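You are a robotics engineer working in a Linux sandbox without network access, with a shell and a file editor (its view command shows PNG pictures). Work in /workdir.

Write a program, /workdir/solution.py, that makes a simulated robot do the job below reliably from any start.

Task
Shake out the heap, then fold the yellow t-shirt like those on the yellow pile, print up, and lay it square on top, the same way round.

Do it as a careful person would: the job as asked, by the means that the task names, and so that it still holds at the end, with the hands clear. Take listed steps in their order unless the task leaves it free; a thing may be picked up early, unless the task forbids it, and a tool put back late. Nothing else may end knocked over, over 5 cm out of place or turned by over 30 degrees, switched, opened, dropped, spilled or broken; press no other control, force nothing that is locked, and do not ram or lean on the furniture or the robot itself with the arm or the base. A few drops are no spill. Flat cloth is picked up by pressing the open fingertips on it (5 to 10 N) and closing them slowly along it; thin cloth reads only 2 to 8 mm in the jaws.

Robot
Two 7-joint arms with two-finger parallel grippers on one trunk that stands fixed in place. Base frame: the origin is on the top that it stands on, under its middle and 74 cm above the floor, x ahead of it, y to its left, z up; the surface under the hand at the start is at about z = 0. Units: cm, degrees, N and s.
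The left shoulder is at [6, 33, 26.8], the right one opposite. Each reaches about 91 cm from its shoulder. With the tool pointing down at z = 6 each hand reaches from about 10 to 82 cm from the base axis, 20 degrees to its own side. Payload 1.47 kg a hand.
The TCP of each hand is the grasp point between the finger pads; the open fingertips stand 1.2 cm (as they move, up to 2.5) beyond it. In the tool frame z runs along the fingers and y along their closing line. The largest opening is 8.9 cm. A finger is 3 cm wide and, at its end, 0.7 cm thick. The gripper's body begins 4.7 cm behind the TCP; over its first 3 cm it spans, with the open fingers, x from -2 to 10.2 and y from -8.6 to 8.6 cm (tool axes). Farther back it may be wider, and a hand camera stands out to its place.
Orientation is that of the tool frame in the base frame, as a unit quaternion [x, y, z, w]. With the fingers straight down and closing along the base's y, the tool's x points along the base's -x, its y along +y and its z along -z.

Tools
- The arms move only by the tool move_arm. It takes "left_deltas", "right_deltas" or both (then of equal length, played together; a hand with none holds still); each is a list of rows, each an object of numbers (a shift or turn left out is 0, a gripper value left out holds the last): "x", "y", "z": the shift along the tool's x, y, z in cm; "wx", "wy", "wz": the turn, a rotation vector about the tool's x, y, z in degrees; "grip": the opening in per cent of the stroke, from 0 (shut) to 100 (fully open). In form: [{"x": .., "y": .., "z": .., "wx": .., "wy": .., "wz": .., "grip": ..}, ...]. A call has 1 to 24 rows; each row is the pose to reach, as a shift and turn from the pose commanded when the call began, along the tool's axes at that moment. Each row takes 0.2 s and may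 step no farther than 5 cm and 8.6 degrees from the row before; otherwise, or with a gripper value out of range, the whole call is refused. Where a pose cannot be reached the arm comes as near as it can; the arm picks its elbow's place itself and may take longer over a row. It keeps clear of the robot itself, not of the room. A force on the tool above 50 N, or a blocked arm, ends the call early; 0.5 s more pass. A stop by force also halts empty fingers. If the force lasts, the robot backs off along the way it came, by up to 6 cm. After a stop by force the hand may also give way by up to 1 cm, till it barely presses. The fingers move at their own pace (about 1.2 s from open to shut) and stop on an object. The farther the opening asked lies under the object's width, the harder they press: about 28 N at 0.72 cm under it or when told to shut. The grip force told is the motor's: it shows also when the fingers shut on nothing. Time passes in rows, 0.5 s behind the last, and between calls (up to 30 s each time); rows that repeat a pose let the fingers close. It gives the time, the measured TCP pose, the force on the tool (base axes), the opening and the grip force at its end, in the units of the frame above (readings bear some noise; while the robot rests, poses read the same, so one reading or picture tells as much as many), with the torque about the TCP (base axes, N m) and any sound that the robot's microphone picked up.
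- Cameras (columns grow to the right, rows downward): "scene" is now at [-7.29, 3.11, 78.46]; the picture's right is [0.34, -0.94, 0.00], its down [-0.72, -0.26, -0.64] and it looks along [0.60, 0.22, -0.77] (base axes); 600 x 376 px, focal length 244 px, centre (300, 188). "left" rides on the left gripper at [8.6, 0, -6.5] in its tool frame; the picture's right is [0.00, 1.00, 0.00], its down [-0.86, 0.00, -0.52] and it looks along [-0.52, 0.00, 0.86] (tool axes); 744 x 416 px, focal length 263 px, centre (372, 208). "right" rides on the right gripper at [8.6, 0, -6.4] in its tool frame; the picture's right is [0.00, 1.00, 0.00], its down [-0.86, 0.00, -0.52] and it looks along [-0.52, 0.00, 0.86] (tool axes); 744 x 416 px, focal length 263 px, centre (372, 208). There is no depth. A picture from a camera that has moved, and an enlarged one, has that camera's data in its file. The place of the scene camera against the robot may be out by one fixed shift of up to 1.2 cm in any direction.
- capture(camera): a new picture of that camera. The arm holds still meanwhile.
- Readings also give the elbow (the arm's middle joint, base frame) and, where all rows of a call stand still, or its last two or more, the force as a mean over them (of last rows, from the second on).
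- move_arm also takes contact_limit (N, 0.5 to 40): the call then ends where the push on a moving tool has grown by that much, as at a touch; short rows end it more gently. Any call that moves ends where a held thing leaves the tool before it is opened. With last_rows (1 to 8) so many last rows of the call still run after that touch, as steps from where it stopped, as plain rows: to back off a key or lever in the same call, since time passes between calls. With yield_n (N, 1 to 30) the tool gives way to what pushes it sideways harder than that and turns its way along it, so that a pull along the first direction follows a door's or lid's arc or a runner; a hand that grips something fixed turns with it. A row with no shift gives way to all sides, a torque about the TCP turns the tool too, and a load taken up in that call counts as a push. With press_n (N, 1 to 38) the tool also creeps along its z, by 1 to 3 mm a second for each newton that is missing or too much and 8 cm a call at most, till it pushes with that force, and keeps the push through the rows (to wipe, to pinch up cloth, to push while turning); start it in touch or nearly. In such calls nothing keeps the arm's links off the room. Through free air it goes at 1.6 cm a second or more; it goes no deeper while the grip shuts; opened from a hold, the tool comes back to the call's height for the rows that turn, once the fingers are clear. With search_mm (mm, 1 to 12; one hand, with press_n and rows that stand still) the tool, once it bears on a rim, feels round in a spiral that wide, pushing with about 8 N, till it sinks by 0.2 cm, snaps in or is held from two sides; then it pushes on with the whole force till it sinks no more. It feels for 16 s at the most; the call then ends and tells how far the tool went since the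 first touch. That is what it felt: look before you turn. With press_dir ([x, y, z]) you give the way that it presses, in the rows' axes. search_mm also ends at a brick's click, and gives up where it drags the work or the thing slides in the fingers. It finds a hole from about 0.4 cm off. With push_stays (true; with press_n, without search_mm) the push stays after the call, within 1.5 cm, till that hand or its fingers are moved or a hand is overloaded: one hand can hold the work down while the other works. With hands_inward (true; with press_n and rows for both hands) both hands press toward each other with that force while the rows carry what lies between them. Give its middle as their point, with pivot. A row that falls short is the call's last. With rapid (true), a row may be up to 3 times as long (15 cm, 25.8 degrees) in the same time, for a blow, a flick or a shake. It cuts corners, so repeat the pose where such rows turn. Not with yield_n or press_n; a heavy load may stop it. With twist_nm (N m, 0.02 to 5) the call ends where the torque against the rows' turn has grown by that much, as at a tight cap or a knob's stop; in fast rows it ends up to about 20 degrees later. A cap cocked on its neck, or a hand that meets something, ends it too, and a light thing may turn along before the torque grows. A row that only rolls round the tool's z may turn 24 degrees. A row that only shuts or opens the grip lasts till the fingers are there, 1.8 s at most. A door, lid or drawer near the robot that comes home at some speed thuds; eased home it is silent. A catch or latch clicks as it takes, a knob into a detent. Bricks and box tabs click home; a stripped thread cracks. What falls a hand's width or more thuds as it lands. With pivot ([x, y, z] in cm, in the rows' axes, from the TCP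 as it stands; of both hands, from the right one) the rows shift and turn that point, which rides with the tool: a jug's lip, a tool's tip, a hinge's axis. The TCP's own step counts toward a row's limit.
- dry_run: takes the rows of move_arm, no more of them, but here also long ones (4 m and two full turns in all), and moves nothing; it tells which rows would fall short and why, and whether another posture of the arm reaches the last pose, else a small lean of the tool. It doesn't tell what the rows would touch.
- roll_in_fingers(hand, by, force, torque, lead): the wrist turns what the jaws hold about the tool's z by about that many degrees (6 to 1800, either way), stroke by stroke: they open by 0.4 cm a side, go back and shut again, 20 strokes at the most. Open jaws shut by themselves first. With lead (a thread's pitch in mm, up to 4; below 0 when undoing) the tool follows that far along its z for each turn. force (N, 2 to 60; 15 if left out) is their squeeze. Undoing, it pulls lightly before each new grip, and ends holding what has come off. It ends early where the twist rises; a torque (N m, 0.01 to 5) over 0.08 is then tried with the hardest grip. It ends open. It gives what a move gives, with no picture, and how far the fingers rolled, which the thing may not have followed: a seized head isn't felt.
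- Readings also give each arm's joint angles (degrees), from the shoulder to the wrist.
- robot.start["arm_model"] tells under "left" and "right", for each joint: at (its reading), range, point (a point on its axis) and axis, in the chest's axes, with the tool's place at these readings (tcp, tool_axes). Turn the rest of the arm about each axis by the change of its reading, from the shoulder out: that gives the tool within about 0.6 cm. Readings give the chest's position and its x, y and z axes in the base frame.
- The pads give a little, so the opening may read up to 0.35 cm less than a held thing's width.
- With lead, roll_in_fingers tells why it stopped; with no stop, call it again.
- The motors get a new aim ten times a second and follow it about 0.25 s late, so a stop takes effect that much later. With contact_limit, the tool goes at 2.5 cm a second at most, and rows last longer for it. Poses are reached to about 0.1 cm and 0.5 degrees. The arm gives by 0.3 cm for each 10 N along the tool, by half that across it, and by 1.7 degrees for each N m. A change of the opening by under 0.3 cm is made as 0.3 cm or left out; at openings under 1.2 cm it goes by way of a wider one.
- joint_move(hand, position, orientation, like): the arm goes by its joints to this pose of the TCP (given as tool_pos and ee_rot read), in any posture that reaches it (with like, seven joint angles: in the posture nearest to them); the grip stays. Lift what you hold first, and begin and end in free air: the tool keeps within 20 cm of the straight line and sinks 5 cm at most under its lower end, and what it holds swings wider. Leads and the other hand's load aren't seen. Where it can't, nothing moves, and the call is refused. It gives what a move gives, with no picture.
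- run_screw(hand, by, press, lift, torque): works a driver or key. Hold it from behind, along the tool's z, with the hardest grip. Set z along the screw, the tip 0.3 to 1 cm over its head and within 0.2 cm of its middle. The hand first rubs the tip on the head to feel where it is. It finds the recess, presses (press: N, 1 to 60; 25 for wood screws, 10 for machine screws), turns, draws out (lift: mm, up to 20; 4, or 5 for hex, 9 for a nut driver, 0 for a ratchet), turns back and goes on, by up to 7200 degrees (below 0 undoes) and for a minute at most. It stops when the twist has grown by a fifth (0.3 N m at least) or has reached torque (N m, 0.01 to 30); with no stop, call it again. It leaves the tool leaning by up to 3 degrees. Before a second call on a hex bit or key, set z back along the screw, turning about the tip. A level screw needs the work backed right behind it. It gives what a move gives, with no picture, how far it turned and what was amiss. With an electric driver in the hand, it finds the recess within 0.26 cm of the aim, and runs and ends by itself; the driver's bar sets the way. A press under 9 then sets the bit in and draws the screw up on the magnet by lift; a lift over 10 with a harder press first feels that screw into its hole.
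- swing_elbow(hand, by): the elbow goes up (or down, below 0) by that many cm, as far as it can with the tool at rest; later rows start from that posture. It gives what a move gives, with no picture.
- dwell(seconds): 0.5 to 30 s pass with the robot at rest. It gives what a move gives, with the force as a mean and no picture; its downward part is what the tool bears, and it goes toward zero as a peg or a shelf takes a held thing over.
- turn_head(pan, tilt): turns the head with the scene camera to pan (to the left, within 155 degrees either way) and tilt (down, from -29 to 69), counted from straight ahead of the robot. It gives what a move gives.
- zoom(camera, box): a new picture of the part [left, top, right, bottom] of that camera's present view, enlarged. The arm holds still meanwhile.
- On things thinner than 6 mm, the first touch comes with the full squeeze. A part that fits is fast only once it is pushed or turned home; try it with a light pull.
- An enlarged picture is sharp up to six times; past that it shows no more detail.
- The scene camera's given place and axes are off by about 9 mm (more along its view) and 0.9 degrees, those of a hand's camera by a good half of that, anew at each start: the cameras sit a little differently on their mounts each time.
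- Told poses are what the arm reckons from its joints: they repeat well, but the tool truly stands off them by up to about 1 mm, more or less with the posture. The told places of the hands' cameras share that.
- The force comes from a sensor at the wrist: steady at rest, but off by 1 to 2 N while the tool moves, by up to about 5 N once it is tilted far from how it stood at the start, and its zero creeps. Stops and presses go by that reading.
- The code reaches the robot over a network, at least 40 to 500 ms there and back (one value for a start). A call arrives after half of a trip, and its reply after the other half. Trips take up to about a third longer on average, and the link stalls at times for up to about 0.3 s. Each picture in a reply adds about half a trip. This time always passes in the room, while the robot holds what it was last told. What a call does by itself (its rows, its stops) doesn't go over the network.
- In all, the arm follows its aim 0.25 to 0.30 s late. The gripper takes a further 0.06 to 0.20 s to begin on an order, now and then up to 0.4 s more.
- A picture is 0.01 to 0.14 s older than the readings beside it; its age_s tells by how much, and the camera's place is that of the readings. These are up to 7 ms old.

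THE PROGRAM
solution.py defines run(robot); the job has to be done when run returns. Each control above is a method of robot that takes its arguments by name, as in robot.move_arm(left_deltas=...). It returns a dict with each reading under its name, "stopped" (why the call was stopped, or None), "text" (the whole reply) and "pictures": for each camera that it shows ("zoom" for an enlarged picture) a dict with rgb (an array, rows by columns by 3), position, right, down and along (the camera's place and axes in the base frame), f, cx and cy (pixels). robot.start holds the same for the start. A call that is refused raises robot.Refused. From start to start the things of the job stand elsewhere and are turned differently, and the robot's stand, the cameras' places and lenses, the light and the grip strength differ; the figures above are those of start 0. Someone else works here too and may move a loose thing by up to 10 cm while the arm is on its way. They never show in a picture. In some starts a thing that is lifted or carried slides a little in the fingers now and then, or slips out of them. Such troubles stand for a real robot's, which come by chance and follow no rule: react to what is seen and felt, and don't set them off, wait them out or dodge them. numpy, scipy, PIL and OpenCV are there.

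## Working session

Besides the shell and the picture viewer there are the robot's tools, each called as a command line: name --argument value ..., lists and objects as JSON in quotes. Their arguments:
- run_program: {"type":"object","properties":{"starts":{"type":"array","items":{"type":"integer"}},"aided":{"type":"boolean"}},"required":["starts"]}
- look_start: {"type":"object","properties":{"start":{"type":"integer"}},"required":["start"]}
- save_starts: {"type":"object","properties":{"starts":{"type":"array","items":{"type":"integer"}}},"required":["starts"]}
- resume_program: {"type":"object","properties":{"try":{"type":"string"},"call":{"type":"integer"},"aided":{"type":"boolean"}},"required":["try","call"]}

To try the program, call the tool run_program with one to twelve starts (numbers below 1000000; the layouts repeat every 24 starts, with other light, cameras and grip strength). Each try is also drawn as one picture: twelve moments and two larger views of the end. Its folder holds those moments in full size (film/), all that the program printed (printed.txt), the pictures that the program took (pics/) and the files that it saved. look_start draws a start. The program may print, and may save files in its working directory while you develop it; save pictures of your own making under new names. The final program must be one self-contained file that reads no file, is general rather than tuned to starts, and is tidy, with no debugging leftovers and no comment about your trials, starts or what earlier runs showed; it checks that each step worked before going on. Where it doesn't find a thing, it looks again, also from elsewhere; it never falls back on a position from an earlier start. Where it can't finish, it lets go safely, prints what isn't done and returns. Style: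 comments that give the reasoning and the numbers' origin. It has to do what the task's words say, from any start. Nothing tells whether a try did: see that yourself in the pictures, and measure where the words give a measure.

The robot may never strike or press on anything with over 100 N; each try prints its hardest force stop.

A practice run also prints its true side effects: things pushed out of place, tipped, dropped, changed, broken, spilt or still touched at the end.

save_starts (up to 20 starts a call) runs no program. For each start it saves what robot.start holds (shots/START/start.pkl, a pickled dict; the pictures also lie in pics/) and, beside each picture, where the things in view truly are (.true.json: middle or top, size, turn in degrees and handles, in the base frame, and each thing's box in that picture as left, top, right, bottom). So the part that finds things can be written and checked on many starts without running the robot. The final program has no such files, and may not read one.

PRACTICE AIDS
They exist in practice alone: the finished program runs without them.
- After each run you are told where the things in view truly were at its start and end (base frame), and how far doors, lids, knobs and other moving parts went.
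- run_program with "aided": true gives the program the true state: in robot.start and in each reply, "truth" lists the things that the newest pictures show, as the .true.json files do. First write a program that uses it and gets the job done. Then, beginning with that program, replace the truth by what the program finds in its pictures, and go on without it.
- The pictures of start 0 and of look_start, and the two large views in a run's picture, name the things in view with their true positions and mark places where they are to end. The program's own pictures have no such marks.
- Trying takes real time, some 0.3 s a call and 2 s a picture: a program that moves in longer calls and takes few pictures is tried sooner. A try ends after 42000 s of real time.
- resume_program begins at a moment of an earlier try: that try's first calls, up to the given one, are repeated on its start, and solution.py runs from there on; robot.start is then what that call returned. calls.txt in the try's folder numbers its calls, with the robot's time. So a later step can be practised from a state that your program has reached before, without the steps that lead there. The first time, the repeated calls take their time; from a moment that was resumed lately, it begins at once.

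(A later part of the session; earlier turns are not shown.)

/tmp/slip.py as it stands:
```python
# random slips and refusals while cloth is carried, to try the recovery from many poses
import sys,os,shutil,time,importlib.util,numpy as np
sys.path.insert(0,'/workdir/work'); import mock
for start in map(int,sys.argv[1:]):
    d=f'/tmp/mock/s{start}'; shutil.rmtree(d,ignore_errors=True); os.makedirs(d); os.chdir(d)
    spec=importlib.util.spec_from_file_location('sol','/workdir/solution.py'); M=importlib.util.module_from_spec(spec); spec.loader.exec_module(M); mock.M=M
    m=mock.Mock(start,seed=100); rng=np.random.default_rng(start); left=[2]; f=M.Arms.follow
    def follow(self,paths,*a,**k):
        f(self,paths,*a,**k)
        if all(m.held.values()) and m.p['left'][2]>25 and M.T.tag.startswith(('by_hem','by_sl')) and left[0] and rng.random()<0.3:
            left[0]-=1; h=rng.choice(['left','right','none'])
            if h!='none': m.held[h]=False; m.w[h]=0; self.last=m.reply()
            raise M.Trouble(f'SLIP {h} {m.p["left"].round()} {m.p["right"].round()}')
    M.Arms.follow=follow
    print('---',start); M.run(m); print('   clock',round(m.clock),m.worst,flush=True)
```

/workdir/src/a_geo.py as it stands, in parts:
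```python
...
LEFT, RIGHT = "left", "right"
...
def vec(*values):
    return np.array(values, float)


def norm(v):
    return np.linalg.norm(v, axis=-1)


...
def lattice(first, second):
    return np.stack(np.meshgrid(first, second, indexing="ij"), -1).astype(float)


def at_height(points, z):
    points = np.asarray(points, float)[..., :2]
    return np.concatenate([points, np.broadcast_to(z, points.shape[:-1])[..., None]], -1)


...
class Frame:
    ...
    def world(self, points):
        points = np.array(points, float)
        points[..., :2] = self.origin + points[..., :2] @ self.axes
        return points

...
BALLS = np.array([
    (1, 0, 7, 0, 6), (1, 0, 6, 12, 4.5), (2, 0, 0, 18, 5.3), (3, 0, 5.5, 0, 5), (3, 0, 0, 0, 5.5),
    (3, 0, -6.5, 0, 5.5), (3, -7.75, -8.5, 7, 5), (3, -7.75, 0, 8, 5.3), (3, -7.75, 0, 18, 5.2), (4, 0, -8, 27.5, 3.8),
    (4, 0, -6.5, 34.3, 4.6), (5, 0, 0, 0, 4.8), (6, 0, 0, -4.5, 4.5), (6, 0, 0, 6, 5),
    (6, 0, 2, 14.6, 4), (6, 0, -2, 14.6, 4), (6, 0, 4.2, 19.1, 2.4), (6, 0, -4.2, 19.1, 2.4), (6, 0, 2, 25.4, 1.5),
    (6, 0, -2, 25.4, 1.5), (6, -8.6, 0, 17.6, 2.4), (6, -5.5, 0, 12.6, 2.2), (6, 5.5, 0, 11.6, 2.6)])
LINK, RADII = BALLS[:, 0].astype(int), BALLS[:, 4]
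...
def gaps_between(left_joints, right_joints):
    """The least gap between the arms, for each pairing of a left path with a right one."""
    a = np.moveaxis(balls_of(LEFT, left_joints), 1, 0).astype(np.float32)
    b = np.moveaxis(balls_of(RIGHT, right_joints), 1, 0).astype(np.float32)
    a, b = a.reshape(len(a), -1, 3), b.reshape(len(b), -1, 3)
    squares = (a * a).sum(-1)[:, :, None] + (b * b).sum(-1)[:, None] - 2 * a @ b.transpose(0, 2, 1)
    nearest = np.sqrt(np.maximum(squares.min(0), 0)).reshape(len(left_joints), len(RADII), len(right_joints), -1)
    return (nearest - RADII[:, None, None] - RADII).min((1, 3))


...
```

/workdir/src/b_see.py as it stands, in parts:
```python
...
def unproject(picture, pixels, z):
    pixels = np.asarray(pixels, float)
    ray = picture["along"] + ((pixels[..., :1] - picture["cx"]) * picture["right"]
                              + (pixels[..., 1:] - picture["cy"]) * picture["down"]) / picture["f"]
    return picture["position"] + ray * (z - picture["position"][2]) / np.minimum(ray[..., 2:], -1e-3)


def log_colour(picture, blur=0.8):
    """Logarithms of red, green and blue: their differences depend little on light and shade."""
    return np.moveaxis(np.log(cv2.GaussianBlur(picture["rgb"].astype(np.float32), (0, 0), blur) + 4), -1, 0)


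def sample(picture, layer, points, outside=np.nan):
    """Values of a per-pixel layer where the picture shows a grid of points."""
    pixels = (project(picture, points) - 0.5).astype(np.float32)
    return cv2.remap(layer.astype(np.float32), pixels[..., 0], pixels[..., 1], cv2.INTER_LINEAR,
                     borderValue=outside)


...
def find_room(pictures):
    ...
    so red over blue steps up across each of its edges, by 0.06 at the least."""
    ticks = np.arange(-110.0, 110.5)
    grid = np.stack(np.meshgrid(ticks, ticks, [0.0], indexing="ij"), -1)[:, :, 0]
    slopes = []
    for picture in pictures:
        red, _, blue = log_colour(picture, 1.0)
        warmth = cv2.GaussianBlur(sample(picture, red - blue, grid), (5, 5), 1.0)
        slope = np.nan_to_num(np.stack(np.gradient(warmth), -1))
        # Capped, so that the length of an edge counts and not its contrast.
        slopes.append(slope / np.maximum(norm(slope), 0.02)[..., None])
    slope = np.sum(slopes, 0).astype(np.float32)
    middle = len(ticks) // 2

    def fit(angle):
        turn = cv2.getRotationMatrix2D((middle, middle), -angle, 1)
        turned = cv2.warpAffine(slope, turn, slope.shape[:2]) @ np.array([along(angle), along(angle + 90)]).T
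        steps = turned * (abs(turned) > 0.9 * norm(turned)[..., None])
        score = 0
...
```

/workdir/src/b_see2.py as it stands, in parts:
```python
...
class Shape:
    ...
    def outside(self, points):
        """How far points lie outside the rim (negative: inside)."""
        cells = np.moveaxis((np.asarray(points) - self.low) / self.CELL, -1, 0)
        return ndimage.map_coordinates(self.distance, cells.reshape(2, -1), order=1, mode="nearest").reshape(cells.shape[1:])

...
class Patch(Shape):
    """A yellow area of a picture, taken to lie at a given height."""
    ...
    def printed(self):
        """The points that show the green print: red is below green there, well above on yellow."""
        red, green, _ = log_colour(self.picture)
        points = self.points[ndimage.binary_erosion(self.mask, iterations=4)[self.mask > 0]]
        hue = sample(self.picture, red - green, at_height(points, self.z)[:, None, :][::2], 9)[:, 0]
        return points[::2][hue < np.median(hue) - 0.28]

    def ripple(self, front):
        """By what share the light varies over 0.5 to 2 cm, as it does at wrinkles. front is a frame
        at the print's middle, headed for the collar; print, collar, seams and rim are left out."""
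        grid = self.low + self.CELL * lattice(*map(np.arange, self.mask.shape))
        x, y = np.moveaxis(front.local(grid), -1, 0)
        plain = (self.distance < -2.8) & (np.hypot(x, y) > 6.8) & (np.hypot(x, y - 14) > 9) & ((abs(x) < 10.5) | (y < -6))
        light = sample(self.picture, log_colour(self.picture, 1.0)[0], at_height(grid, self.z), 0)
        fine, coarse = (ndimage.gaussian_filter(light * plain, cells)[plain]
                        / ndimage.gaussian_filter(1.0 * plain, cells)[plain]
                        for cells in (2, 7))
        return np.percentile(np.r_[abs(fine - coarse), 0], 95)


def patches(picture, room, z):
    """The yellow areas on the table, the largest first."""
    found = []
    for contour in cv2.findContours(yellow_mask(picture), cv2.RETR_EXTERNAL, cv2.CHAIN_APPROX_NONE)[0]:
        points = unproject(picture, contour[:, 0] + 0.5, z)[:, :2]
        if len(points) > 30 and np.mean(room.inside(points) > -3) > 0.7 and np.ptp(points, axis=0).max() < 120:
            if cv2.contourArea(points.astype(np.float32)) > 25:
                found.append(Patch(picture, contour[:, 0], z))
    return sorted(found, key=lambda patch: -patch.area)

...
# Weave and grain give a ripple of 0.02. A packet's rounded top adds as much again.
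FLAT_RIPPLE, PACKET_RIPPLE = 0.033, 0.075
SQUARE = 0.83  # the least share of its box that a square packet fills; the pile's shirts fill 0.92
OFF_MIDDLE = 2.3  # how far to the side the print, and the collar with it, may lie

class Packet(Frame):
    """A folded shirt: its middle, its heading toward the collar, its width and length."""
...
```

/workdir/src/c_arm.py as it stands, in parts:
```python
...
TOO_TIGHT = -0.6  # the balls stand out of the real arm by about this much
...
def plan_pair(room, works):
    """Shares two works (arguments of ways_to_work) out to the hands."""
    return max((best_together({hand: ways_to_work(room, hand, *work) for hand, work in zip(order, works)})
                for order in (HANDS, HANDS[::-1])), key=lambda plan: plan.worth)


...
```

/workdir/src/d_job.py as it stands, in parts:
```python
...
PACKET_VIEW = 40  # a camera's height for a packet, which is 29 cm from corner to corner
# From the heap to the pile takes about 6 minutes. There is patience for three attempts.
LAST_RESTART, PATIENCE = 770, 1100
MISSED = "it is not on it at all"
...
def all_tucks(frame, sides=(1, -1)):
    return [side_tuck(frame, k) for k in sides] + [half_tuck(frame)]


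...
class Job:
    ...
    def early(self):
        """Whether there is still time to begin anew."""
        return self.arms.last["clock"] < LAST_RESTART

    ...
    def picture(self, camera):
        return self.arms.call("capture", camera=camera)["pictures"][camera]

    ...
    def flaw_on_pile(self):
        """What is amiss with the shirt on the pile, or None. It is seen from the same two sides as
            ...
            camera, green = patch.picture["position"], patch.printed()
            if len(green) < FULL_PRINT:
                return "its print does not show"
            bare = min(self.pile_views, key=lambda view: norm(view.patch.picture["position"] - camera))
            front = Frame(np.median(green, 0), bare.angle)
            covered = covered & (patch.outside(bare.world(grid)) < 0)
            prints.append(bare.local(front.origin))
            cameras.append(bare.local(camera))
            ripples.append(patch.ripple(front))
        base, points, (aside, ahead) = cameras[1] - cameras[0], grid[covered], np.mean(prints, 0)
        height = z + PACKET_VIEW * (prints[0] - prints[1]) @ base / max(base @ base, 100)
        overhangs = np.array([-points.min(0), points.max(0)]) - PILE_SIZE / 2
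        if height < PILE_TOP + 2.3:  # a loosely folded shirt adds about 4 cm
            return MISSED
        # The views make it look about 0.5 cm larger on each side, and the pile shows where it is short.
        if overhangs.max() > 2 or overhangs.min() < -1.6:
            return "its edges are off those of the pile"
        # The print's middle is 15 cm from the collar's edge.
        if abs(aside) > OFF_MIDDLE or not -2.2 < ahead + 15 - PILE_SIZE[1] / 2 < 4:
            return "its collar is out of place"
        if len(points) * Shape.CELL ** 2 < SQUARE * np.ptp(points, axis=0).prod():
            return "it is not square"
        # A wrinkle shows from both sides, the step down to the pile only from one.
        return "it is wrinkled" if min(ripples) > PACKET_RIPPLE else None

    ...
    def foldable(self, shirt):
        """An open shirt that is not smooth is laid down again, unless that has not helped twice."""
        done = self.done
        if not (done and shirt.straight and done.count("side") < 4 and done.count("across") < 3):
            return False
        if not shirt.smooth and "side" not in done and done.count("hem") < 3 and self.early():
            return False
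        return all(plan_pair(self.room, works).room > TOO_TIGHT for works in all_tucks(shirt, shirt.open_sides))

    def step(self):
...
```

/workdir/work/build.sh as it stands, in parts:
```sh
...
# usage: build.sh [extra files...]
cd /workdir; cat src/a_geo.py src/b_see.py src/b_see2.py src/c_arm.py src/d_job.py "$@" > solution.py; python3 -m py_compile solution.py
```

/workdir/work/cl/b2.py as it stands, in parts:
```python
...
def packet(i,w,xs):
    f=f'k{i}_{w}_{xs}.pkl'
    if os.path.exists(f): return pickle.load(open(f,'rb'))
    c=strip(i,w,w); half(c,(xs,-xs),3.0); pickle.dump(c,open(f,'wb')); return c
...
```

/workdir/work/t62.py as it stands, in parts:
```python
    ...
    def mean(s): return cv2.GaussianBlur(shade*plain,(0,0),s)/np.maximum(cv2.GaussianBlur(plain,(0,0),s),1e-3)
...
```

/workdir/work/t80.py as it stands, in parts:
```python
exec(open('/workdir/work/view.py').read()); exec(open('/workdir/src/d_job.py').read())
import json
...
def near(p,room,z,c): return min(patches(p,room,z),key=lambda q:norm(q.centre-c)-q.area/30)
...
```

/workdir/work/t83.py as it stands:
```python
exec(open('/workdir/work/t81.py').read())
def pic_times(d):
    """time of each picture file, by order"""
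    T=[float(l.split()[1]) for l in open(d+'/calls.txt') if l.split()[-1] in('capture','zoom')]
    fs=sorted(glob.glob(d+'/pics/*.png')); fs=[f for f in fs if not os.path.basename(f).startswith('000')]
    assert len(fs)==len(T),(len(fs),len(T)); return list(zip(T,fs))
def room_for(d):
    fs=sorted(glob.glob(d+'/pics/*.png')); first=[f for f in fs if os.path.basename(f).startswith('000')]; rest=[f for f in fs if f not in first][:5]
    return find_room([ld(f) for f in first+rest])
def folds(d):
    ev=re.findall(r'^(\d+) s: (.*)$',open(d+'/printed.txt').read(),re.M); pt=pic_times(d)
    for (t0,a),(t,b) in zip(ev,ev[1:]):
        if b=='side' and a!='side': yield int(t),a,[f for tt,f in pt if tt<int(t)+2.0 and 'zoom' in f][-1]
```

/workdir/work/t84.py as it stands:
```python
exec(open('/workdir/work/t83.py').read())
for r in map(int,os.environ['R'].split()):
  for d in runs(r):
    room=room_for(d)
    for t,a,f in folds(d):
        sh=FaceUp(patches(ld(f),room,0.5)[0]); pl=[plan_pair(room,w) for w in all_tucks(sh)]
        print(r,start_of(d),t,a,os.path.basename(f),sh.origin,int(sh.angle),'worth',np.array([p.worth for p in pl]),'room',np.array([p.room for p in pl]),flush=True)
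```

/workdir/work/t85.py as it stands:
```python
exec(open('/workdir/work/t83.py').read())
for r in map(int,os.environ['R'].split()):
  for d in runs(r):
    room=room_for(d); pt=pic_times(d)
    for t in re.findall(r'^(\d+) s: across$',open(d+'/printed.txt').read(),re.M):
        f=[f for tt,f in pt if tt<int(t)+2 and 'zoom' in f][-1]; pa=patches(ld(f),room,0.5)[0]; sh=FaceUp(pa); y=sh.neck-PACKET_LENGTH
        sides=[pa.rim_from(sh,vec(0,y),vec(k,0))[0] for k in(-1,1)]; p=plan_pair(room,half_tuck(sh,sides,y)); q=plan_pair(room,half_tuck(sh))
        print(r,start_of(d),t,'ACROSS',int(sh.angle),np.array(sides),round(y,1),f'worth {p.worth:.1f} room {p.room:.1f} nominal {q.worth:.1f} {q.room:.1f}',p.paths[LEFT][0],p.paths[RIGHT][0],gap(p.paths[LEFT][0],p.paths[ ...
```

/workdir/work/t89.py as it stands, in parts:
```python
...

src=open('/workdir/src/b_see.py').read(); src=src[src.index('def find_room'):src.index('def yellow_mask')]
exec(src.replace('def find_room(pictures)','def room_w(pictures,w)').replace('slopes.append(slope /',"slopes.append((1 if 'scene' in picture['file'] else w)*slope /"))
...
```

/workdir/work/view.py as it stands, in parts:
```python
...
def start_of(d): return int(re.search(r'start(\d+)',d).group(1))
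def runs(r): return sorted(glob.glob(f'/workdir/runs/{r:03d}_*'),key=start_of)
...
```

```bash
cd /workdir; grep -n "def find_room\|def yellow_mask\|def ripple" src/*.py; sed -i "s/src=src\[src.index('def find_room'):src.index('def yellow_mask')\]/src=src[src.index('def find_room'):]/" work/t89.py
export OMP_NUM_THREADS=1; P=0 python3 work/t89.py > /tmp/a.txt 2>&1 & P=1 python3 work/t89.py > /tmp/b.txt 2>&1; wait; cat /tmp/a.txt /tmp/b.txt > /tmp/c.txt; head -3 /tmp/c.txt; python3 -c "
import numpy as np
a=np.loadtxt('/tmp/c.txt'); np.set_printoptions(precision=1,suppress=True,linewidth=150); print(len(a)); print('mean',a[:,1:].mean(0)); print('max',a[:,1:].max(0)); print('n>2',(a[:,1:]>2).sum(0)); print(a[a[:,1:5].max(1)>2])"
```

```text
src/b_see.py:34:def find_room(pictures):
src/b_see2.py:3:def yellow_mask(picture):
src/b_see2.py:119:    def ripple(self, front):
src/y18.py:57:def ripple(self, front):
0 1.0 1.0 1.0 1.0 1.0 0.5 1.0 1.0
3 0.0 0.2 0.0 0.0 0.0 0.5 0.5 0.5
5 0.7 0.7 0.7 0.7 0.0 0.0 0.0 1.1
48
mean [0.9 0.7 0.6 0.6 0.8 0.9 0.8 0.8]
max [8.8 2.4 1.9 3.5 3.5 3.4 2.5 2.3]
n>2 [1 1 0 3 1 6 2 1]
[[  1.    1.7   1.7   0.7   3.5   3.5   0.5   1.7   1.2]
 [ 13.    0.    1.6   0.    2.6   2.    1.    1.    1. ]
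 [119.    8.8   2.4   1.9   2.4   1.9   3.4   1.9   1.9]]
```

```bash
cd /workdir; python3 - <<'E'
def sub(f,a,b):
    s=open(f).read(); assert s.count(a)==1,(f,a); open(f,'w').write(s.replace(a,b))
sub('src/b_see.py','''        # Capped, so that the length of an edge counts and not its contrast.
        slopes.append(slope / np''','''        # The head's camera, 78 cm up, is twice as far off as a hand's and looks from twice as far.
        weight = 1 if picture["position"][2] > 70 else 3
        # Capped, so that the length of an edge counts and not its contrast.
        slopes.append(weight * slope / np''')
sub('src/a_geo.py','''    """The least gap between the arms, for each pairing of a left path with a right one."""
''','''    """The least gap between the arms, for each pairing of a left path with a right one.
    A camera's corners stand out of its ball and could catch on the other hand, so it gets 1.5 cm more."""
    radii = RADII + 1.5 * (BALLS[:, 1] < -8)
''')
sub('src/a_geo.py','(nearest - RADII[:, None, None] - RADII).min((1, 3))','(nearest - radii[:, None, None] - radii).min((1, 3))')
sub('src/b_see2.py','''        return np.percentile(np.r_[abs(fine - coarse), 0], 95)
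''','''        return np.percentile(np.r_[abs(fine - coarse), 0], 95)

    def pleat(self, front):
        """By what share a cm the light changes across the sharpest lengthwise edge on a packet.
        front is as for ripple; only the rim, the print's leaf and its ring of 5.4 cm radius are left out."""
        grid = lattice(np.arange(-10, 10, self.CELL), np.arange(-8, 16, self.CELL))
        (x, y), points = np.moveaxis(grid, -1, 0), front.world(grid)
        plain = (self.outside(points) < -3) & (abs(np.hypot(x, y) - 5.4) > 1.2) & (np.hypot(x, y / 1.5) > 3.2)
        light = sample(self.picture, log_colour(self.picture, 0.6)[0], at_height(points, self.z), 0)
        slope = ndimage.gaussian_filter1d(light, 1, 0, order=1) * plain / self.CELL
        return abs(ndimage.gaussian_filter(slope, (0.5, 4))).max()
''')
sub('src/b_see2.py','''FLAT_RIPPLE, PACKET_RIPPLE = 0.033, 0.075
''','''FLAT_RIPPLE, PACKET_RIPPLE = 0.033, 0.075
PLEAT = 0.33  # the collar's seams give up to 0.2, the shadow of a pleat about 0.5
''')
sub('src/d_job.py','ripples.append(patch.ripple(front))','ripples.append((patch.ripple(front), patch.pleat(front)))')
sub('src/d_job.py','"it is wrinkled" if min(ripples) > PACKET_RIPPLE else None','"it is wrinkled" if any(np.min(ripples, 0) > (PACKET_RIPPLE, PLEAT)) else None')
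sub('src/d_job.py','''        """An open shirt that is not smooth is laid down again, unless that has not helped twice."""''',
'''        """An open shirt that is not smooth, or lies where the arms are short of room,
        is laid down again, unless that has not helped twice."""''')
sub('src/d_job.py','''        if not shirt.smooth and "side" not in done and done.count("hem") < 3 and self.early():
            return False
        return all(plan_pair(self.room, works).room > TOO_TIGHT for works in all_tucks(shirt, shirt.open_sides))
''','''        choosy = "side" not in done and done.count("hem") < 3 and self.early()
        if choosy and not shirt.smooth:
            return False
        least = 0.5 if choosy else TOO_TIGHT
        return all(plan_pair(self.room, works).room > least for works in all_tucks(shirt, shirt.open_sides))
''')
sub('src/d_job.py','''takes about 6 minutes. There is patience for three attempts.
LAST_RESTART, PATIENCE = 770, 1100''','''takes about 8 minutes. There is patience for three attempts.
LAST_RESTART, PATIENCE = 1150, 1500''')
E
cat > work/t90.py <<'E'
exec(open('/workdir/work/t83.py').read())
for r in (18,19):
  for d in runs(r):
    ts=[int(t) for t in re.findall(r'^(\d+) s: pile$',open(d+'/printed.txt').read(),re.M)]
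    if not ts: continue
    pt=pic_times(d); room=room_for(d)
    for t in ts:
        ps=[ld(f) for tt,f in pt if t+3<tt<t+75 and 'right' in f][:2]; c=unproject(ps[0],vec(372,148),6.1)[:2]
        bs=[p for p in (ld(f) for tt,f in pt if t-200<tt<t and 'right' in f) if p['position'][2]>40 and norm(p['position'][:2]-c)<28][-2:]
        j=Job.__new__(Job); j.pile_views=[Packet(near(b,room,4.1,c)) for b in bs]; j.pile=j.pile_views[0]; j.pile_hand=RIGHT
        it=iter(ps); j.look_down=lambda h,cc,z,H,t: near(next(it),room,z,c); seen=[]; f0=Patch.pleat
        Patch.pleat=lambda s,fr:(seen.append(f0(s,fr)),seen[-1])[1]
        print(r,start_of(d),t,j.flaw_on_pile(),np.round(np.array(seen)*100)); Patch.pleat=f0
E
export OMP_NUM_THREADS=1; (python3 work/t90.py; R="19" python3 work/t84.py) > /tmp/a.txt 2>&1 & R="19 18" python3 work/t85.py > /tmp/b.txt 2>&1; wait; cat /tmp/a.txt; grep -v "(22, 22)" /tmp/b.txt
# the mock needs the logging wrapper; build it beside the tested file rather than over it
cat src/a_geo.py src/b_see.py src/b_see2.py src/c_arm.py src/d_job.py src/y18.py > /tmp/mock_solution.py; sed -i "s#'/workdir/solution.py'#'/tmp/mock_solution.py'#" work/mock.py /tmp/slip.py; rm -f /tmp/all.txt; (work/all.sh > /tmp/all.tmp; mv /tmp/all.tmp /tmp/all.txt) > /dev/null 2>&1 &
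```

```text
18 72 909 None [11. 12.]
18 75 277 None [14. 15.]
18 76 381 None [15. 15.]
18 77 290 None [10. 16.]
18 80 507 its print does not show []
18 80 830 None [11.  9.]
18 84 417 None [16. 37.]
18 84 793 None [18. 26.]
18 87 482 None [ 8. 12.]
18 89 251 None [14. 14.]
18 89 661 None [20. 27.]
18 91 323 None [15. 12.]
18 92 280 its edges are off those of the pile [36. 39.]
18 92 728 None [10.  8.]
18 94 368 None [11. 12.]
19 97 602 it is wrinkled [47. 65.]
19 98 470 None [28.  8.]
19 102 619 None [9. 9.]
19 103 855 its collar is out of place [13. 12.]
19 105 319 None [ 7. 13.]
19 106 467 None [ 8. 11.]
19 107 349 None [10. 13.]
19 109 248 None [11. 13.]
19 110 376 None [ 9. 13.]
19 112 384 None [ 9. 12.]
19 117 458 its edges are off those of the pile [15. 17.]
19 117 788 None [14. 18.]
19 97 502 hem 297_zoom.png [52.7 19. ] -134 worth [ 3.   3.  -8.8] room [ 5.1  4.6 -0.3]
19 98 356 hem 187_zoom.png [17.   5.1] 0 worth [ 2.9  2.5 -0.1] room [3.2 4.8 1.8]
19 102 287 sleeves 176_zoom.png [55.2 15.7] -135 worth [ 3.   3.  -8.3] room [ 4.4  4.5 -0. ]
19 102 523 hem 307_zoom.png [48.6 19.8] -120 worth [ 3.   3.  -1.3] room [3.  4.6 1.5]
19 103 764 hem 434_zoom.png [13.   1.7] 0 worth [ 3.   2.8 -0.2] room [3.6 3.8 1.7]
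19 105 192 hem 119_zoom.png [16.3  1.2] 13 worth [ 3.   3.  -0.1] room [4.9 3.1 1.8]
19 106 345 hem 198_zoom.png [14. -1.] 9 worth [ 3.   2.6 -0.1] room [3.6 2.9 1.8]
19 107 251 hem 157_zoom.png [14.5  5.2] 0 worth [ 2.8  2.6 -0.1] room [3.7 5.1 1.7]
19 109 146 hem 092_zoom.png [ 20.  -16.6] 59 worth [ 2.   2.5 -5.3] room [3.6 3.  1.5]
19 110 240 hem 135_zoom.png [14.7 -2.6] 14 worth [3.  2.7 0. ] room [3.1 3.  1.9]
19 112 281 hem 168_zoom.png [30.7 14.6] -88 worth [ 0.3  2.2 -1.4] room [2.7 3.1 0.9]
19 117 360 hem 234_zoom.png [48.9 23.4] -118 worth [ 3.   3.  -0.9] room [5.  6.5 1.9]
19 117 676 hem 419_zoom.png [13.9 -1.9] 14 worth [ 3.   3.  -0.2] room [3.3 3.3 1.7]
19 119 159 sleeves 112_zoom.png [55.9 12.6] -142 worth [ 3.   3.  -8.4] room [ 4.   3.1 -0. ]
19 119 459 sleeves 290_zoom.png [19.2  0.6] -6 worth [-16.7 -14.  -24.7] room [-2.4 -1.5 -3.5]
19 119 722 sleeves 434_zoom.png [18.4  5.5] -14 worth [-12.3 -12.  -19.8] room [-1.2 -1.5 -2.4]
19 97 549 ACROSS -134 [-7.7  7.8] 21.2 worth -6.6 room 0.1 nominal -8.6 -0.2 [ 34.6   8.2   2.6 -44.6   7.1  -7. ] [ 42.8   0.2   2.6 -44.6 -14.2  14.1] (20, 14)
19 102 337 ACROSS -136 [-7.6  8. ] 20.4 worth -6.1 room 0.2 nominal -8.3 -0.1 [ 36.    5.7   2.6 -46.9   6.8  -7.3] [ 43.9  -2.8   2.6 -46.9 -13.7  14.6] (20, 14)
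19 102 372 ACROSS -136 [-7.6  8.2] 20.6 worth -5.1 room 0.4 nominal -8.3 -0.1 [ 35.9   5.8   2.6 -46.9   6.8  -7.3] [ 44.   -2.8   2.6 -46.9 -13.7  14.6] (20, 22)
19 119 213 ACROSS -142 [-7.3  8. ] 21.8 worth -7.6 room -0.0 nominal -8.4 -0.0 [ 35.6   5.    2.6 -52.9   6.   -8. ] [ 42.4  -4.    2.6 -52.9 -12.1  15.9] (20, 14)
19 119 770 ACROSS -13 [-7.8  7.8] 21.5 worth -26.5 room -3.8 nominal -21.1 -2.8 [41.   5.5  2.6 76.5 -2.3 -9.7] [38.3 -5.8  2.6 76.5 -0.   0. ] (22, 21)
19 119 799 ACROSS -13 [-7.6  7.9] 21.2 worth -26.9 room -3.9 nominal -22.3 -3.0 [41.2  5.5  2.6 76.9 -2.3 -9.7] [38.6 -5.7  2.6 76.9 -0.   0. ] (22, 21)
19 119 814 ACROSS -13 [-7.8  7.8] 21.6 worth -26.7 room -3.9 nominal -20.9 -2.7 [41.1  5.5  2.6 76.5 -2.3 -9.7] [38.4 -5.8  2.6 76.5 -0.   0. ] (22, 21)
```

```bash
cd /workdir; for i in $(seq 1 114); do if [ -s /tmp/all.txt ]; then break; fi; sleep 5; done; cat /tmp/all.txt | cut -c1-330
```

```text
 0|10 s: shaking out|95 s: sleeves|123 s: hem|145 s: hem|166 s: side|192 s: side|213 s: across|230 s: carry|248 s: pile|Done: the shirt is folded and lies on the pile.|   clock 281 cpu 34 swings 15 dev 13.6 worst (1.0, 'right carry 170')|
 1|16 s: shaking out|107 s: sleeves|129 s: hem|150 s: hem|173 s: side|191 s: side|214 s: across|232 s: carry|254 s: pile|Done: the shirt is folded and lies on the pile.|   clock 291 cpu 34 swings 21 dev 12.3 worst (-0.2, 'right by_sleeves-take 78')|
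 2|10 s: shaking out|74 s: sleeves|99 s: hem|129 s: side|147 s: side|170 s: across|188 s: carry|206 s: pile|Done: the shirt is folded and lies on the pile.|   clock 245 cpu 32 swings 15 dev 13.4 worst (1.3, 'right carry 139')|
 3|15 s: shaking out|86 s: sleeves|110 s: hem|143 s: side|161 s: side|190 s: across|212 s: carry|234 s: pile|Done: the shirt is folded and lies on the pile.|   clock 276 cpu 34 swings 44 dev 12.4 worst (-0.5, 'left by_hem-take 88')|
 4|17 s: shaking out|110 s: sleeves|132 s: hem|154 s: side|170 s: side|197 s: across|216 s: carry|236 s: pile|Done: the shirt is folded and lies on the pile.|   clock 278 cpu 35 swings 32 dev 8.9 worst (-0.1, 'right fold_across 148')|
 5|10 s: shaking out|78 s: sleeves|99 s: hem|120 s: hem|142 s: side|160 s: side|184 s: across|203 s: carry|Trying again, as the pinch has not taken all of the packet's layers|222 s: carry|239 s: pile|Done: the shirt is folded and lies on the pile.|   clock 272 cpu 31 swings 8 dev 7.4 worst (-0.1, 'right carry 157')|
 6|22 s: shaking out|89 s: sleeves|113 s: hem|134 s: hem|155 s: side|173 s: side|197 s: across|216 s: carry|239 s: pile|Done: the shirt is folded and lies on the pile.|   clock 276 cpu 38 swings 25 dev 12.9 worst (0.7, 'right fold_across 141')|
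 7|10 s: shaking out|98 s: sleeves|128 s: hem|149 s: side|167 s: side|196 s: across|216 s: carry|235 s: pile|Done: the shirt is folded and lies on the pile.|   clock 274 cpu 34 swings 24 dev 13.6 worst (-0.2, 'right by_hem-take 93')|
 8|17 s: shaking out|83 s: sleeves|105 s: hem|133 s: side|150 s: side|180 s: across|198 s: carry|222 s: pile|Trying again, as the shirt does not lie neatly on the pile: its collar is out of place|297 s: shaking out|358 s: sleeves|380 s: hem|404 s: side|422 s: side|451 s: across|472 s: carry|494 s: pile|Trying again, as the shirt
 9|16 s: shaking out|82 s: sleeves|104 s: hem|128 s: hem|152 s: side|170 s: side|197 s: across|219 s: carry|240 s: pile|Done: the shirt is folded and lies on the pile.|   clock 279 cpu 38 swings 31 dev 11.4 worst (0.9, 'right by_hem-take 92')|
 10|22 s: shaking out|88 s: sleeves|113 s: hem|134 s: side|152 s: side|179 s: across|204 s: carry|Trying again, as the pinch has not taken all of the packet's layers|221 s: carry|238 s: pile|Done: the shirt is folded and lies on the pile.|   clock 293 cpu 29 swings 50 dev 10.1 worst (0.4, 'right jm 2')|
 11|10 s: shaking out|99 s: sleeves|123 s: hem|144 s: side|162 s: side|185 s: across|214 s: carry|234 s: pile|Trying again, as the shirt does not lie neatly on the pile: its collar is out of place|301 s: shaking out|390 s: sleeves|413 s: hem|441 s: side|459 s: side|482 s: across|512 s: carry|Trying again, as the pinch has not ta
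 12|17 s: shaking out|79 s: sleeves|104 s: hem|129 s: side|156 s: side|183 s: across|206 s: carry|225 s: pile|Trying again, as the shirt does not lie neatly on the pile: its collar is out of place|298 s: shaking out|386 s: sleeves|408 s: hem|429 s: hem|456 s: side|472 s: side|499 s: across|522 s: carry|Trying again, as the pinch
 13|10 s: shaking out|82 s: sleeves|116 s: hem|149 s: hem|172 s: side|194 s: side|216 s: across|236 s: carry|255 s: pile|Done: the shirt is folded and lies on the pile.|   clock 294 cpu 41 swings 41 dev 14.4 worst (-0.2, 'right by_hem-take 92')|
 14|18 s: shaking out|89 s: sleeves|Trying again, as there is no room for the arms there|118 s: shaking out|204 s: sleeves|228 s: hem|249 s: side|266 s: side|292 s: across|315 s: carry|335 s: pile|Done: the shirt is folded and lies on the pile.|   clock 375 cpu 38 swings 35 dev 8.8 worst (1.0, 'right by_sleeves-spre 73')|
 15|16 s: shaking out|88 s: sleeves|111 s: hem|135 s: side|152 s: side|178 s: across|202 s: carry|Trying again, as the pinch has not taken all of the packet's layers|220 s: carry|238 s: pile|Done: the shirt is folded and lies on the pile.|   clock 279 cpu 37 swings 35 dev 12.5 worst (0.0, 'right shake_out-take 47')|
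 16|13 s: shaking out|101 s: sleeves|124 s: hem|Trying again, as there is no room for the arms there|151 s: shaking out|216 s: sleeves|240 s: hem|268 s: side|284 s: side|314 s: across|350 s: carry|372 s: pile|Done: the shirt is folded and lies on the pile.|   clock 410 cpu 44 swings 33 dev 14.2 worst (-0.3, 'right by_hem-take 93
 17|11 s: shaking out|100 s: sleeves|127 s: hem|156 s: hem|187 s: side|203 s: side|224 s: across|242 s: carry|263 s: pile|Done: the shirt is folded and lies on the pile.|   clock 297 cpu 35 swings 24 dev 8.7 worst (0.9, 'left fold_side-take 141')|
 18|10 s: shaking out|99 s: sleeves|121 s: hem|142 s: side|160 s: side|184 s: across|203 s: carry|Trying again, as the pinch has not taken all of the packet's layers|220 s: carry|236 s: pile|Done: the shirt is folded and lies on the pile.|   clock 269 cpu 34 swings 6 dev 13.3 worst (1.9, 'left shake_out-trai 51')|
 19|10 s: shaking out|75 s: sleeves|98 s: hem|118 s: side|137 s: side|160 s: across|199 s: carry|219 s: pile|Done: the shirt is folded and lies on the pile.|   clock 252 cpu 26 swings 5 dev 5.1 worst (0.0, 'right by_sleeves-take 59')|
 20|10 s: shaking out|79 s: sleeves|109 s: hem|130 s: side|148 s: side|176 s: across|192 s: carry|212 s: pile|Done: the shirt is folded and lies on the pile.|   clock 252 cpu 29 swings 18 dev 13.4 worst (1.1, 'right by_sleeves-spre 68')|
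 21|16 s: shaking out|91 s: sleeves|113 s: hem|138 s: side|164 s: side|201 s: across|224 s: carry|Trying again, as the pinch has not taken all of the packet's layers|241 s: carry|257 s: pile|Trying again, as the shirt does not lie neatly on the pile: its collar is out of place|330 s: shaking out|399 s: sleeves|426 s: hem|448 s: 
 22|10 s: shaking out|76 s: sleeves|108 s: hem|129 s: side|148 s: side|168 s: across|185 s: carry|Trying again, as the pinch has not taken all of the packet's layers|203 s: carry|222 s: pile|Done: the shirt is folded and lies on the pile.|   clock 260 cpu 27 swings 11 dev 9.1 worst (1.5, 'left shake_out-trai 23')|
 23|16 s: shaking out|106 s: sleeves|129 s: hem|155 s: side|171 s: side|194 s: across|218 s: carry|237 s: pile|Trying again, as the shirt does not lie neatly on the pile: its collar is out of place|308 s: shaking out|384 s: sleeves|406 s: hem|432 s: hem|460 s: side|476 s: side|500 s: across|518 s: carry|538 s: pile|Done: the shi
```

```bash
cd /workdir; md5sum solution.py old/r019/solution.py; grep -c "^Done" /tmp/m1.txt /tmp/m2.txt; grep -h -E "Not done|Traceback|Error" /tmp/m1.txt /tmp/m2.txt; grep -h "clock" /tmp/m1.txt /tmp/m2.txt | cut -c1-100; for s in 14 16; do grep -n -B8 -A3 "TROUBLE" /tmp/mock/$s/log.txt | head -24 | cut -c1-260; done
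```

```text
ee6619f12021e73c85b9a4268f72d240  solution.py
ee6619f12021e73c85b9a4268f72d240  old/r019/solution.py
/tmp/m1.txt:12
/tmp/m2.txt:12
   clock 281 cpu 34 swings 15 dev 13.6 worst (1.0, 'right carry 170')
   clock 291 cpu 34 swings 21 dev 12.3 worst (-0.2, 'right by_sleeves-take 78')
   clock 245 cpu 32 swings 15 dev 13.4 worst (1.3, 'right carry 139')
   clock 276 cpu 34 swings 44 dev 12.4 worst (-0.5, 'left by_hem-take 88')
   clock 278 cpu 35 swings 32 dev 8.9 worst (-0.1, 'right fold_across 148')
   clock 272 cpu 31 swings 8 dev 7.4 worst (-0.1, 'right carry 157')
   clock 276 cpu 38 swings 25 dev 12.9 worst (0.7, 'right fold_across 141')
   clock 274 cpu 34 swings 24 dev 13.6 worst (-0.2, 'right by_hem-take 93')
   clock 816 cpu 89 swings 107 dev 11.6 worst (0.9, 'right jm 150')
   clock 279 cpu 38 swings 31 dev 11.4 worst (0.9, 'right by_hem-take 92')
   clock 293 cpu 29 swings 50 dev 10.1 worst (0.4, 'right jm 2')
   clock 581 cpu 47 swings 27 dev 13.3 worst (0.3, 'right by_sleeves-spre 82')
   clock 895 cpu 93 swings 115 dev 10.5 worst (-0.3, 'right by_sleeves-spre 484')
   clock 294 cpu 41 swings 41 dev 14.4 worst (-0.2, 'right by_hem-take 92')
   clock 375 cpu 38 swings 35 dev 8.8 worst (1.0, 'right by_sleeves-spre 73')
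   clock 279 cpu 37 swings 35 dev 12.5 worst (0.0, 'right shake_out-take 47')
   clock 410 cpu 44 swings 33 dev 14.2 worst (-0.3, 'right by_hem-take 93')
   clock 297 cpu 35 swings 24 dev 8.7 worst (0.9, 'left fold_side-take 141')
   clock 269 cpu 34 swings 6 dev 13.3 worst (1.9, 'left shake_out-trai 51')
   clock 252 cpu 26 swings 5 dev 5.1 worst (0.0, 'right by_sleeves-take 59')
   clock 252 cpu 29 swings 18 dev 13.4 worst (1.1, 'right by_sleeves-spre 68')
   clock 577 cpu 60 swings 79 dev 13.6 worst (0.2, 'right by_sleeves-take 66')
   clock 260 cpu 27 swings 11 dev 9.1 worst (1.5, 'left shake_out-trai 23')
   clock 576 cpu 59 swings 59 dev 13.8 worst (-0.2, 'right by_sleeves-take 261')
114->> spread
115-[70 t=100.5 r=18] move {'rapid': True} L 7 [23.8, 24.0, 48.6, -166.4, -9.7, -2.3] w 0.4 F [0.0, -0.0, 0] el 13 c 7.9 j [67, -42, -21, 103, -6, 121, -118] R 7 [55.5, -7.7, 48.6, 177.2, 19.0, 4.0] w 0.4 F [-0.0, 0.0, 0] el 1 c 4.6 j [56, 7, -30, 73, -2, 82, 
116-[71 t=101.3 r=18] move  L 1 [22.9, 24.9, 48.6, -166.4, -9.8, -2.3] w 0.4 F [0.0, -0.0, 0] el 14 c 7.9 j [66, -44, -21, 104, -6, 122, -118] R 1 [56.4, -8.6, 48.6, 177.1, 18.9, 3.9] w 0.4 F [-0.0, 0.0, 0] el 1 c 3.3 j [55, 8, -31, 72, 0, 82, -152] 
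117-[72 t=102.1 r=18] move  L 1 [22.0, 25.8, 48.6, -166.4, -9.7, -2.4] w 0.4 F [0.6, -0.6, 0] el 15 c 7.9 j [66, -46, -20, 105, -6, 123, -117] R 1 [57.3, -9.5, 48.6, 177.2, 19.0, 4.0] w 0.4 F [-0.6, 0.6, 0] el 1 c 2.1 j [54, 9, -32, 71, 1, 82, -154] 
118-[73 t=102.9 r=18] move  L 1 [21.2, 26.7, 48.6, -166.4, -9.8, -2.3] w 0.4 F [2.0, -2.0, 0] el 16 c 7.8 j [65, -47, -19, 106, -6, 124, -117] R 1 [58.2, -10.4, 48.6, 177.1, 18.9, 3.9] w 0.4 F [-2.0, 2.0, 0] el 1 c 0.8 j [52, 10, -32, 70, 2, 83, -156] 
119-[74 t=104.3 r=18] move {'rapid': True} L 4 [21.7, 26.1, 48.6, -166.4, -9.8, -2.3] w 0.4 F [1.1, -1.1, 0] el 15 c 7.8 j [66, -46, -20, 105, -6, 123, -117] R 4 [57.6, -9.8, 48.6, 177.1, 19.0, 4.0] w 0.4 F [-1.1, 1.1, 0] el 1 c 1.6 j [54, 9, -32, 71, 2, 82, -
120-[75 t=105.7 r=18] move {'rapid': True} L 4 [35.5, 39.9, 38.6, -166.4, -9.7, -2.4] w 0.4 F [1.1, -1.1, 0] el 23 c 7.9 j [70, -50, -47, 110, -29, 114, -139] R 4 [71.4, 4.0, 38.6, 177.2, 35.5, 15.1] w 0.4 F [-1.1, 1.1, 0] el 3 c 1.5 j [49, 32, -28, 68, 14, 45
121-   need -1.0
122:<< TROUBLE spread there is no room for the arms there
123:<< TROUBLE by_sleeves there is no room for the arms there
124->> recover
125-[76 t=107.7 r=18] move  R 7 [71.4, 4.0, 38.6, 177.2, 35.5, 15.1] w 4.0 F [-0.0, 0.0, 0] el 3 c 1.5 j [49, 32, -28, 68, 14, 45, -154] 
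126->> joint_plan
152-[94 t=130.9 r=21] move {'press_n': 7} L 3 [15.3, 14.6, 2.7, 43.4, 0.0, 0.0] w 2.67 F [-0.0, -0.0, 7] el 6 c -0.2 j [44, -30, 32, 180, 33, 30, 87] R 3 [14.4, -14.3, 2.7, 133.5, 0.0, 0.0] w 2.67 F [0.0, 0.0, 7] el 3 c -0.3 j [58, -29, 14, 182, 15, 28, -77] 
153-[95 t=133.9 r=21] move {'press_n': 7} L 6 [15.3, 14.6, 2.6, 43.4, 0.0, 0.0] w 0.4 F [-0.0, -0.0, 7] el 5 c -0.2 j [44, -28, 33, 180, 33, 27, 87] R 6 [14.4, -14.3, 2.6, 133.5, 0.0, 0.0] w 0.4 F [0.0, 0.0, 7] el 2 c -0.3 j [58, -26, 15, 182, 16, 25, -77] 
154->> spread
155-[96 t=136.1 r=21] move {'rapid': True} L 8 [43.9, -4.1, 56.8, -44.6, 18.0, -17.4] w 0.4 F [-0.0, -0.0, 0] el 0 c 3.3 j [41, 3, 4, 64, 0, 87, 0] R 8 [15.1, -4.1, 56.8, 45.4, -0.0, 0.0] w 0.4 F [0.0, 0.0, 0] el 6 c 4.8 j [19, -19, 34, 71, 13, 124, 13] 
156-[97 t=136.9 r=21] move  L 1 [44.7, -4.1, 56.8, -44.6, 17.9, -17.5] w 0.4 F [-0.4, -0.0, 0] el 0 c 2.9 j [40, 5, 4, 63, 0, 88, -1] R 1 [14.3, -4.1, 56.8, 45.4, -0.0, 0.0] w 0.4 F [0.4, 0.0, 0] el 6 c 4.8 j [19, -20, 34, 72, 13, 124, 13] 
157-[98 t=137.7 r=21] move  L 1 [45.5, -4.1, 56.8, -44.6, 18.0, -17.4] w 0.4 F [-1.7, -0.0, 0] el 0 c 2.6 j [40, 6, 4, 61, 0, 88, -1] R 1 [13.5, -4.1, 56.8, 45.4, -0.0, 0.0] w 0.4 F [1.7, 0.0, 0] el 7 c 4.9 j [19, -21, 34, 72, 14, 124, 14] 
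158-[99 t=139.3 r=21] move {'rapid': True} L 5 [39.2, -29.7, 46.8, -44.6, 21.3, -33.9] w 0.4 F [-1.3, -0.0, 0] el 1 c 4.0 j [55, 21, 10, 68, -10, 52, 22] R 5 [7.8, -29.7, 46.8, 45.4, -15.7, -18.3] w 0.4 F [1.3, 0.0, 0] el 7 c 7.9 j [31, -52, 7, 113, -1, 143, -
159-   need -0.6
160:<< TROUBLE spread there is no room for the arms there
161:<< TROUBLE by_hem there is no room for the arms there
162->> recover
163-[100 t=141.3 r=21] move  L 7 [39.2, -29.7, 46.8, -44.6, 21.3, -33.9] w 4.0 F [-0.0, -0.0, 0] el 1 c 4.0 j [55, 21, 10, 68, -10, 52, 22] 
164-[101 t=143.5 r=21] move {'rapid': True} L 8 [29.0, 33.0, 32.0, -0.0, 0.0, 0.0] w 4.0 F [-0.0, -0.0, 0] el 7 c 7.8 j [19, -51, -11, 141, -9, 90, 12] 
```

```bash
cd /workdir; cat work/build.sh; md5sum solution.py; work/build.sh; md5sum solution.py; wc -l solution.py; python3 -c "import solution; print('ok', solution.run)"; grep -n "open(\|pickle\|imwrite\|\.save(\|truth" solution.py | head -20; ls old/r019; diff old/r019/solution.py solution.py | head -150
```

```text
#!/bin/bash
# usage: build.sh [extra files...]
cd /workdir; cat src/a_geo.py src/b_see.py src/b_see2.py src/c_arm.py src/d_job.py "$@" > solution.py; python3 -m py_compile solution.py
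ee6619f12021e73c85b9a4268f72d240  solution.py
5d169d08971ab46a97a926dc0ebaa171  solution.py
1940 solution.py
ok <function run at 0x7fcd6f7c4cc0>
a_geo.py
b_see.py
b_see2.py
c_arm.py
d_job.py
solution.py
y18.py
y_log.py
z10.py
z11.py
z14.py
z15.py
z16.py
z17.py
233c233,235
<     """The least gap between the arms, for each pairing of a left path with a right one."""
---
>     """The least gap between the arms, for each pairing of a left path with a right one.
>     A camera's corners stand out of its ball and could catch on the other hand, so it gets 1.5 cm more."""
>     radii = RADII + 1.5 * (BALLS[:, 1] < -8)
239c241
<     return (nearest - RADII[:, None, None] - RADII).min((1, 3))
---
>     return (nearest - radii[:, None, None] - radii).min((1, 3))
343a346,347
>         # The head's camera, 78 cm up, is twice as far off as a hand's and looks from twice as far.
>         weight = 1 if picture["position"][2] > 70 else 3
345c349
<         slopes.append(slope / np.maximum(norm(slope), 0.02)[..., None])
---
>         slopes.append(weight * slope / np.maximum(norm(slope), 0.02)[..., None])
495a500,509
>     def pleat(self, front):
>         """By what share a cm the light changes across the sharpest lengthwise edge on a packet.
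>         front is as for ripple; only the rim, the print's leaf and its ring of 5.4 cm radius are left out."""
>         grid = lattice(np.arange(-10, 10, self.CELL), np.arange(-8, 16, self.CELL))
>         (x, y), points = np.moveaxis(grid, -1, 0), front.world(grid)
>         plain = (self.outside(points) < -3) & (abs(np.hypot(x, y) - 5.4) > 1.2) & (np.hypot(x, y / 1.5) > 3.2)
>         light = sample(self.picture, log_colour(self.picture, 0.6)[0], at_height(points, self.z), 0)
>         slope = ndimage.gaussian_filter1d(light, 1, 0, order=1) * plain / self.CELL
>         return abs(ndimage.gaussian_filter(slope, (0.5, 4))).max()
> 
526a541
> PLEAT = 0.33  # the collar's seams give up to 0.2, the shadow of a pleat about 0.5
1148,1149c1163,1164
< # From the heap to the pile takes about 6 minutes. There is patience for three attempts.
< LAST_RESTART, PATIENCE = 770, 1100
---
> # From the heap to the pile takes about 8 minutes. There is patience for three attempts.
> LAST_RESTART, PATIENCE = 1150, 1500
1820c1835
<             ripples.append(patch.ripple(front))
---
>             ripples.append((patch.ripple(front), patch.pleat(front)))
1835c1850
<         return "it is wrinkled" if min(ripples) > PACKET_RIPPLE else None
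---
>         return "it is wrinkled" if any(np.min(ripples, 0) > (PACKET_RIPPLE, PLEAT)) else None
1858c1873,1874
<         """An open shirt that is not smooth is laid down again, unless that has not helped twice."""
---
>         """An open shirt that is not smooth, or lies where the arms are short of room,
>         is laid down again, unless that has not helped twice."""
1862c1878,1879
<         if not shirt.smooth and "side" not in done and done.count("hem") < 3 and self.early():
---
>         choosy = "side" not in done and done.count("hem") < 3 and self.early()
>         if choosy and not shirt.smooth:
1864c1881,1882
<         return all(plan_pair(self.room, works).room > TOO_TIGHT for works in all_tucks(shirt, shirt.open_sides))
---
>         least = 0.5 if choosy else TOO_TIGHT
>         return all(plan_pair(self.room, works).room > least for works in all_tucks(shirt, shirt.open_sides))
```

```bash
cd /workdir; sed -i "s/# The head's camera, 78 cm up, is twice as far off as a hand's and looks from twice as far\./# The head's camera, 78 cm up, has about twice the pose error of a hand's and looks from farther away./" src/*.py; work/build.sh; python3 -c "import solution; print('ok')"; grep -n "78 cm up" solution.py
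```

```text
ok
346:        # The head's camera, 78 cm up, has about twice the pose error of a hand's and looks from farther away.
```

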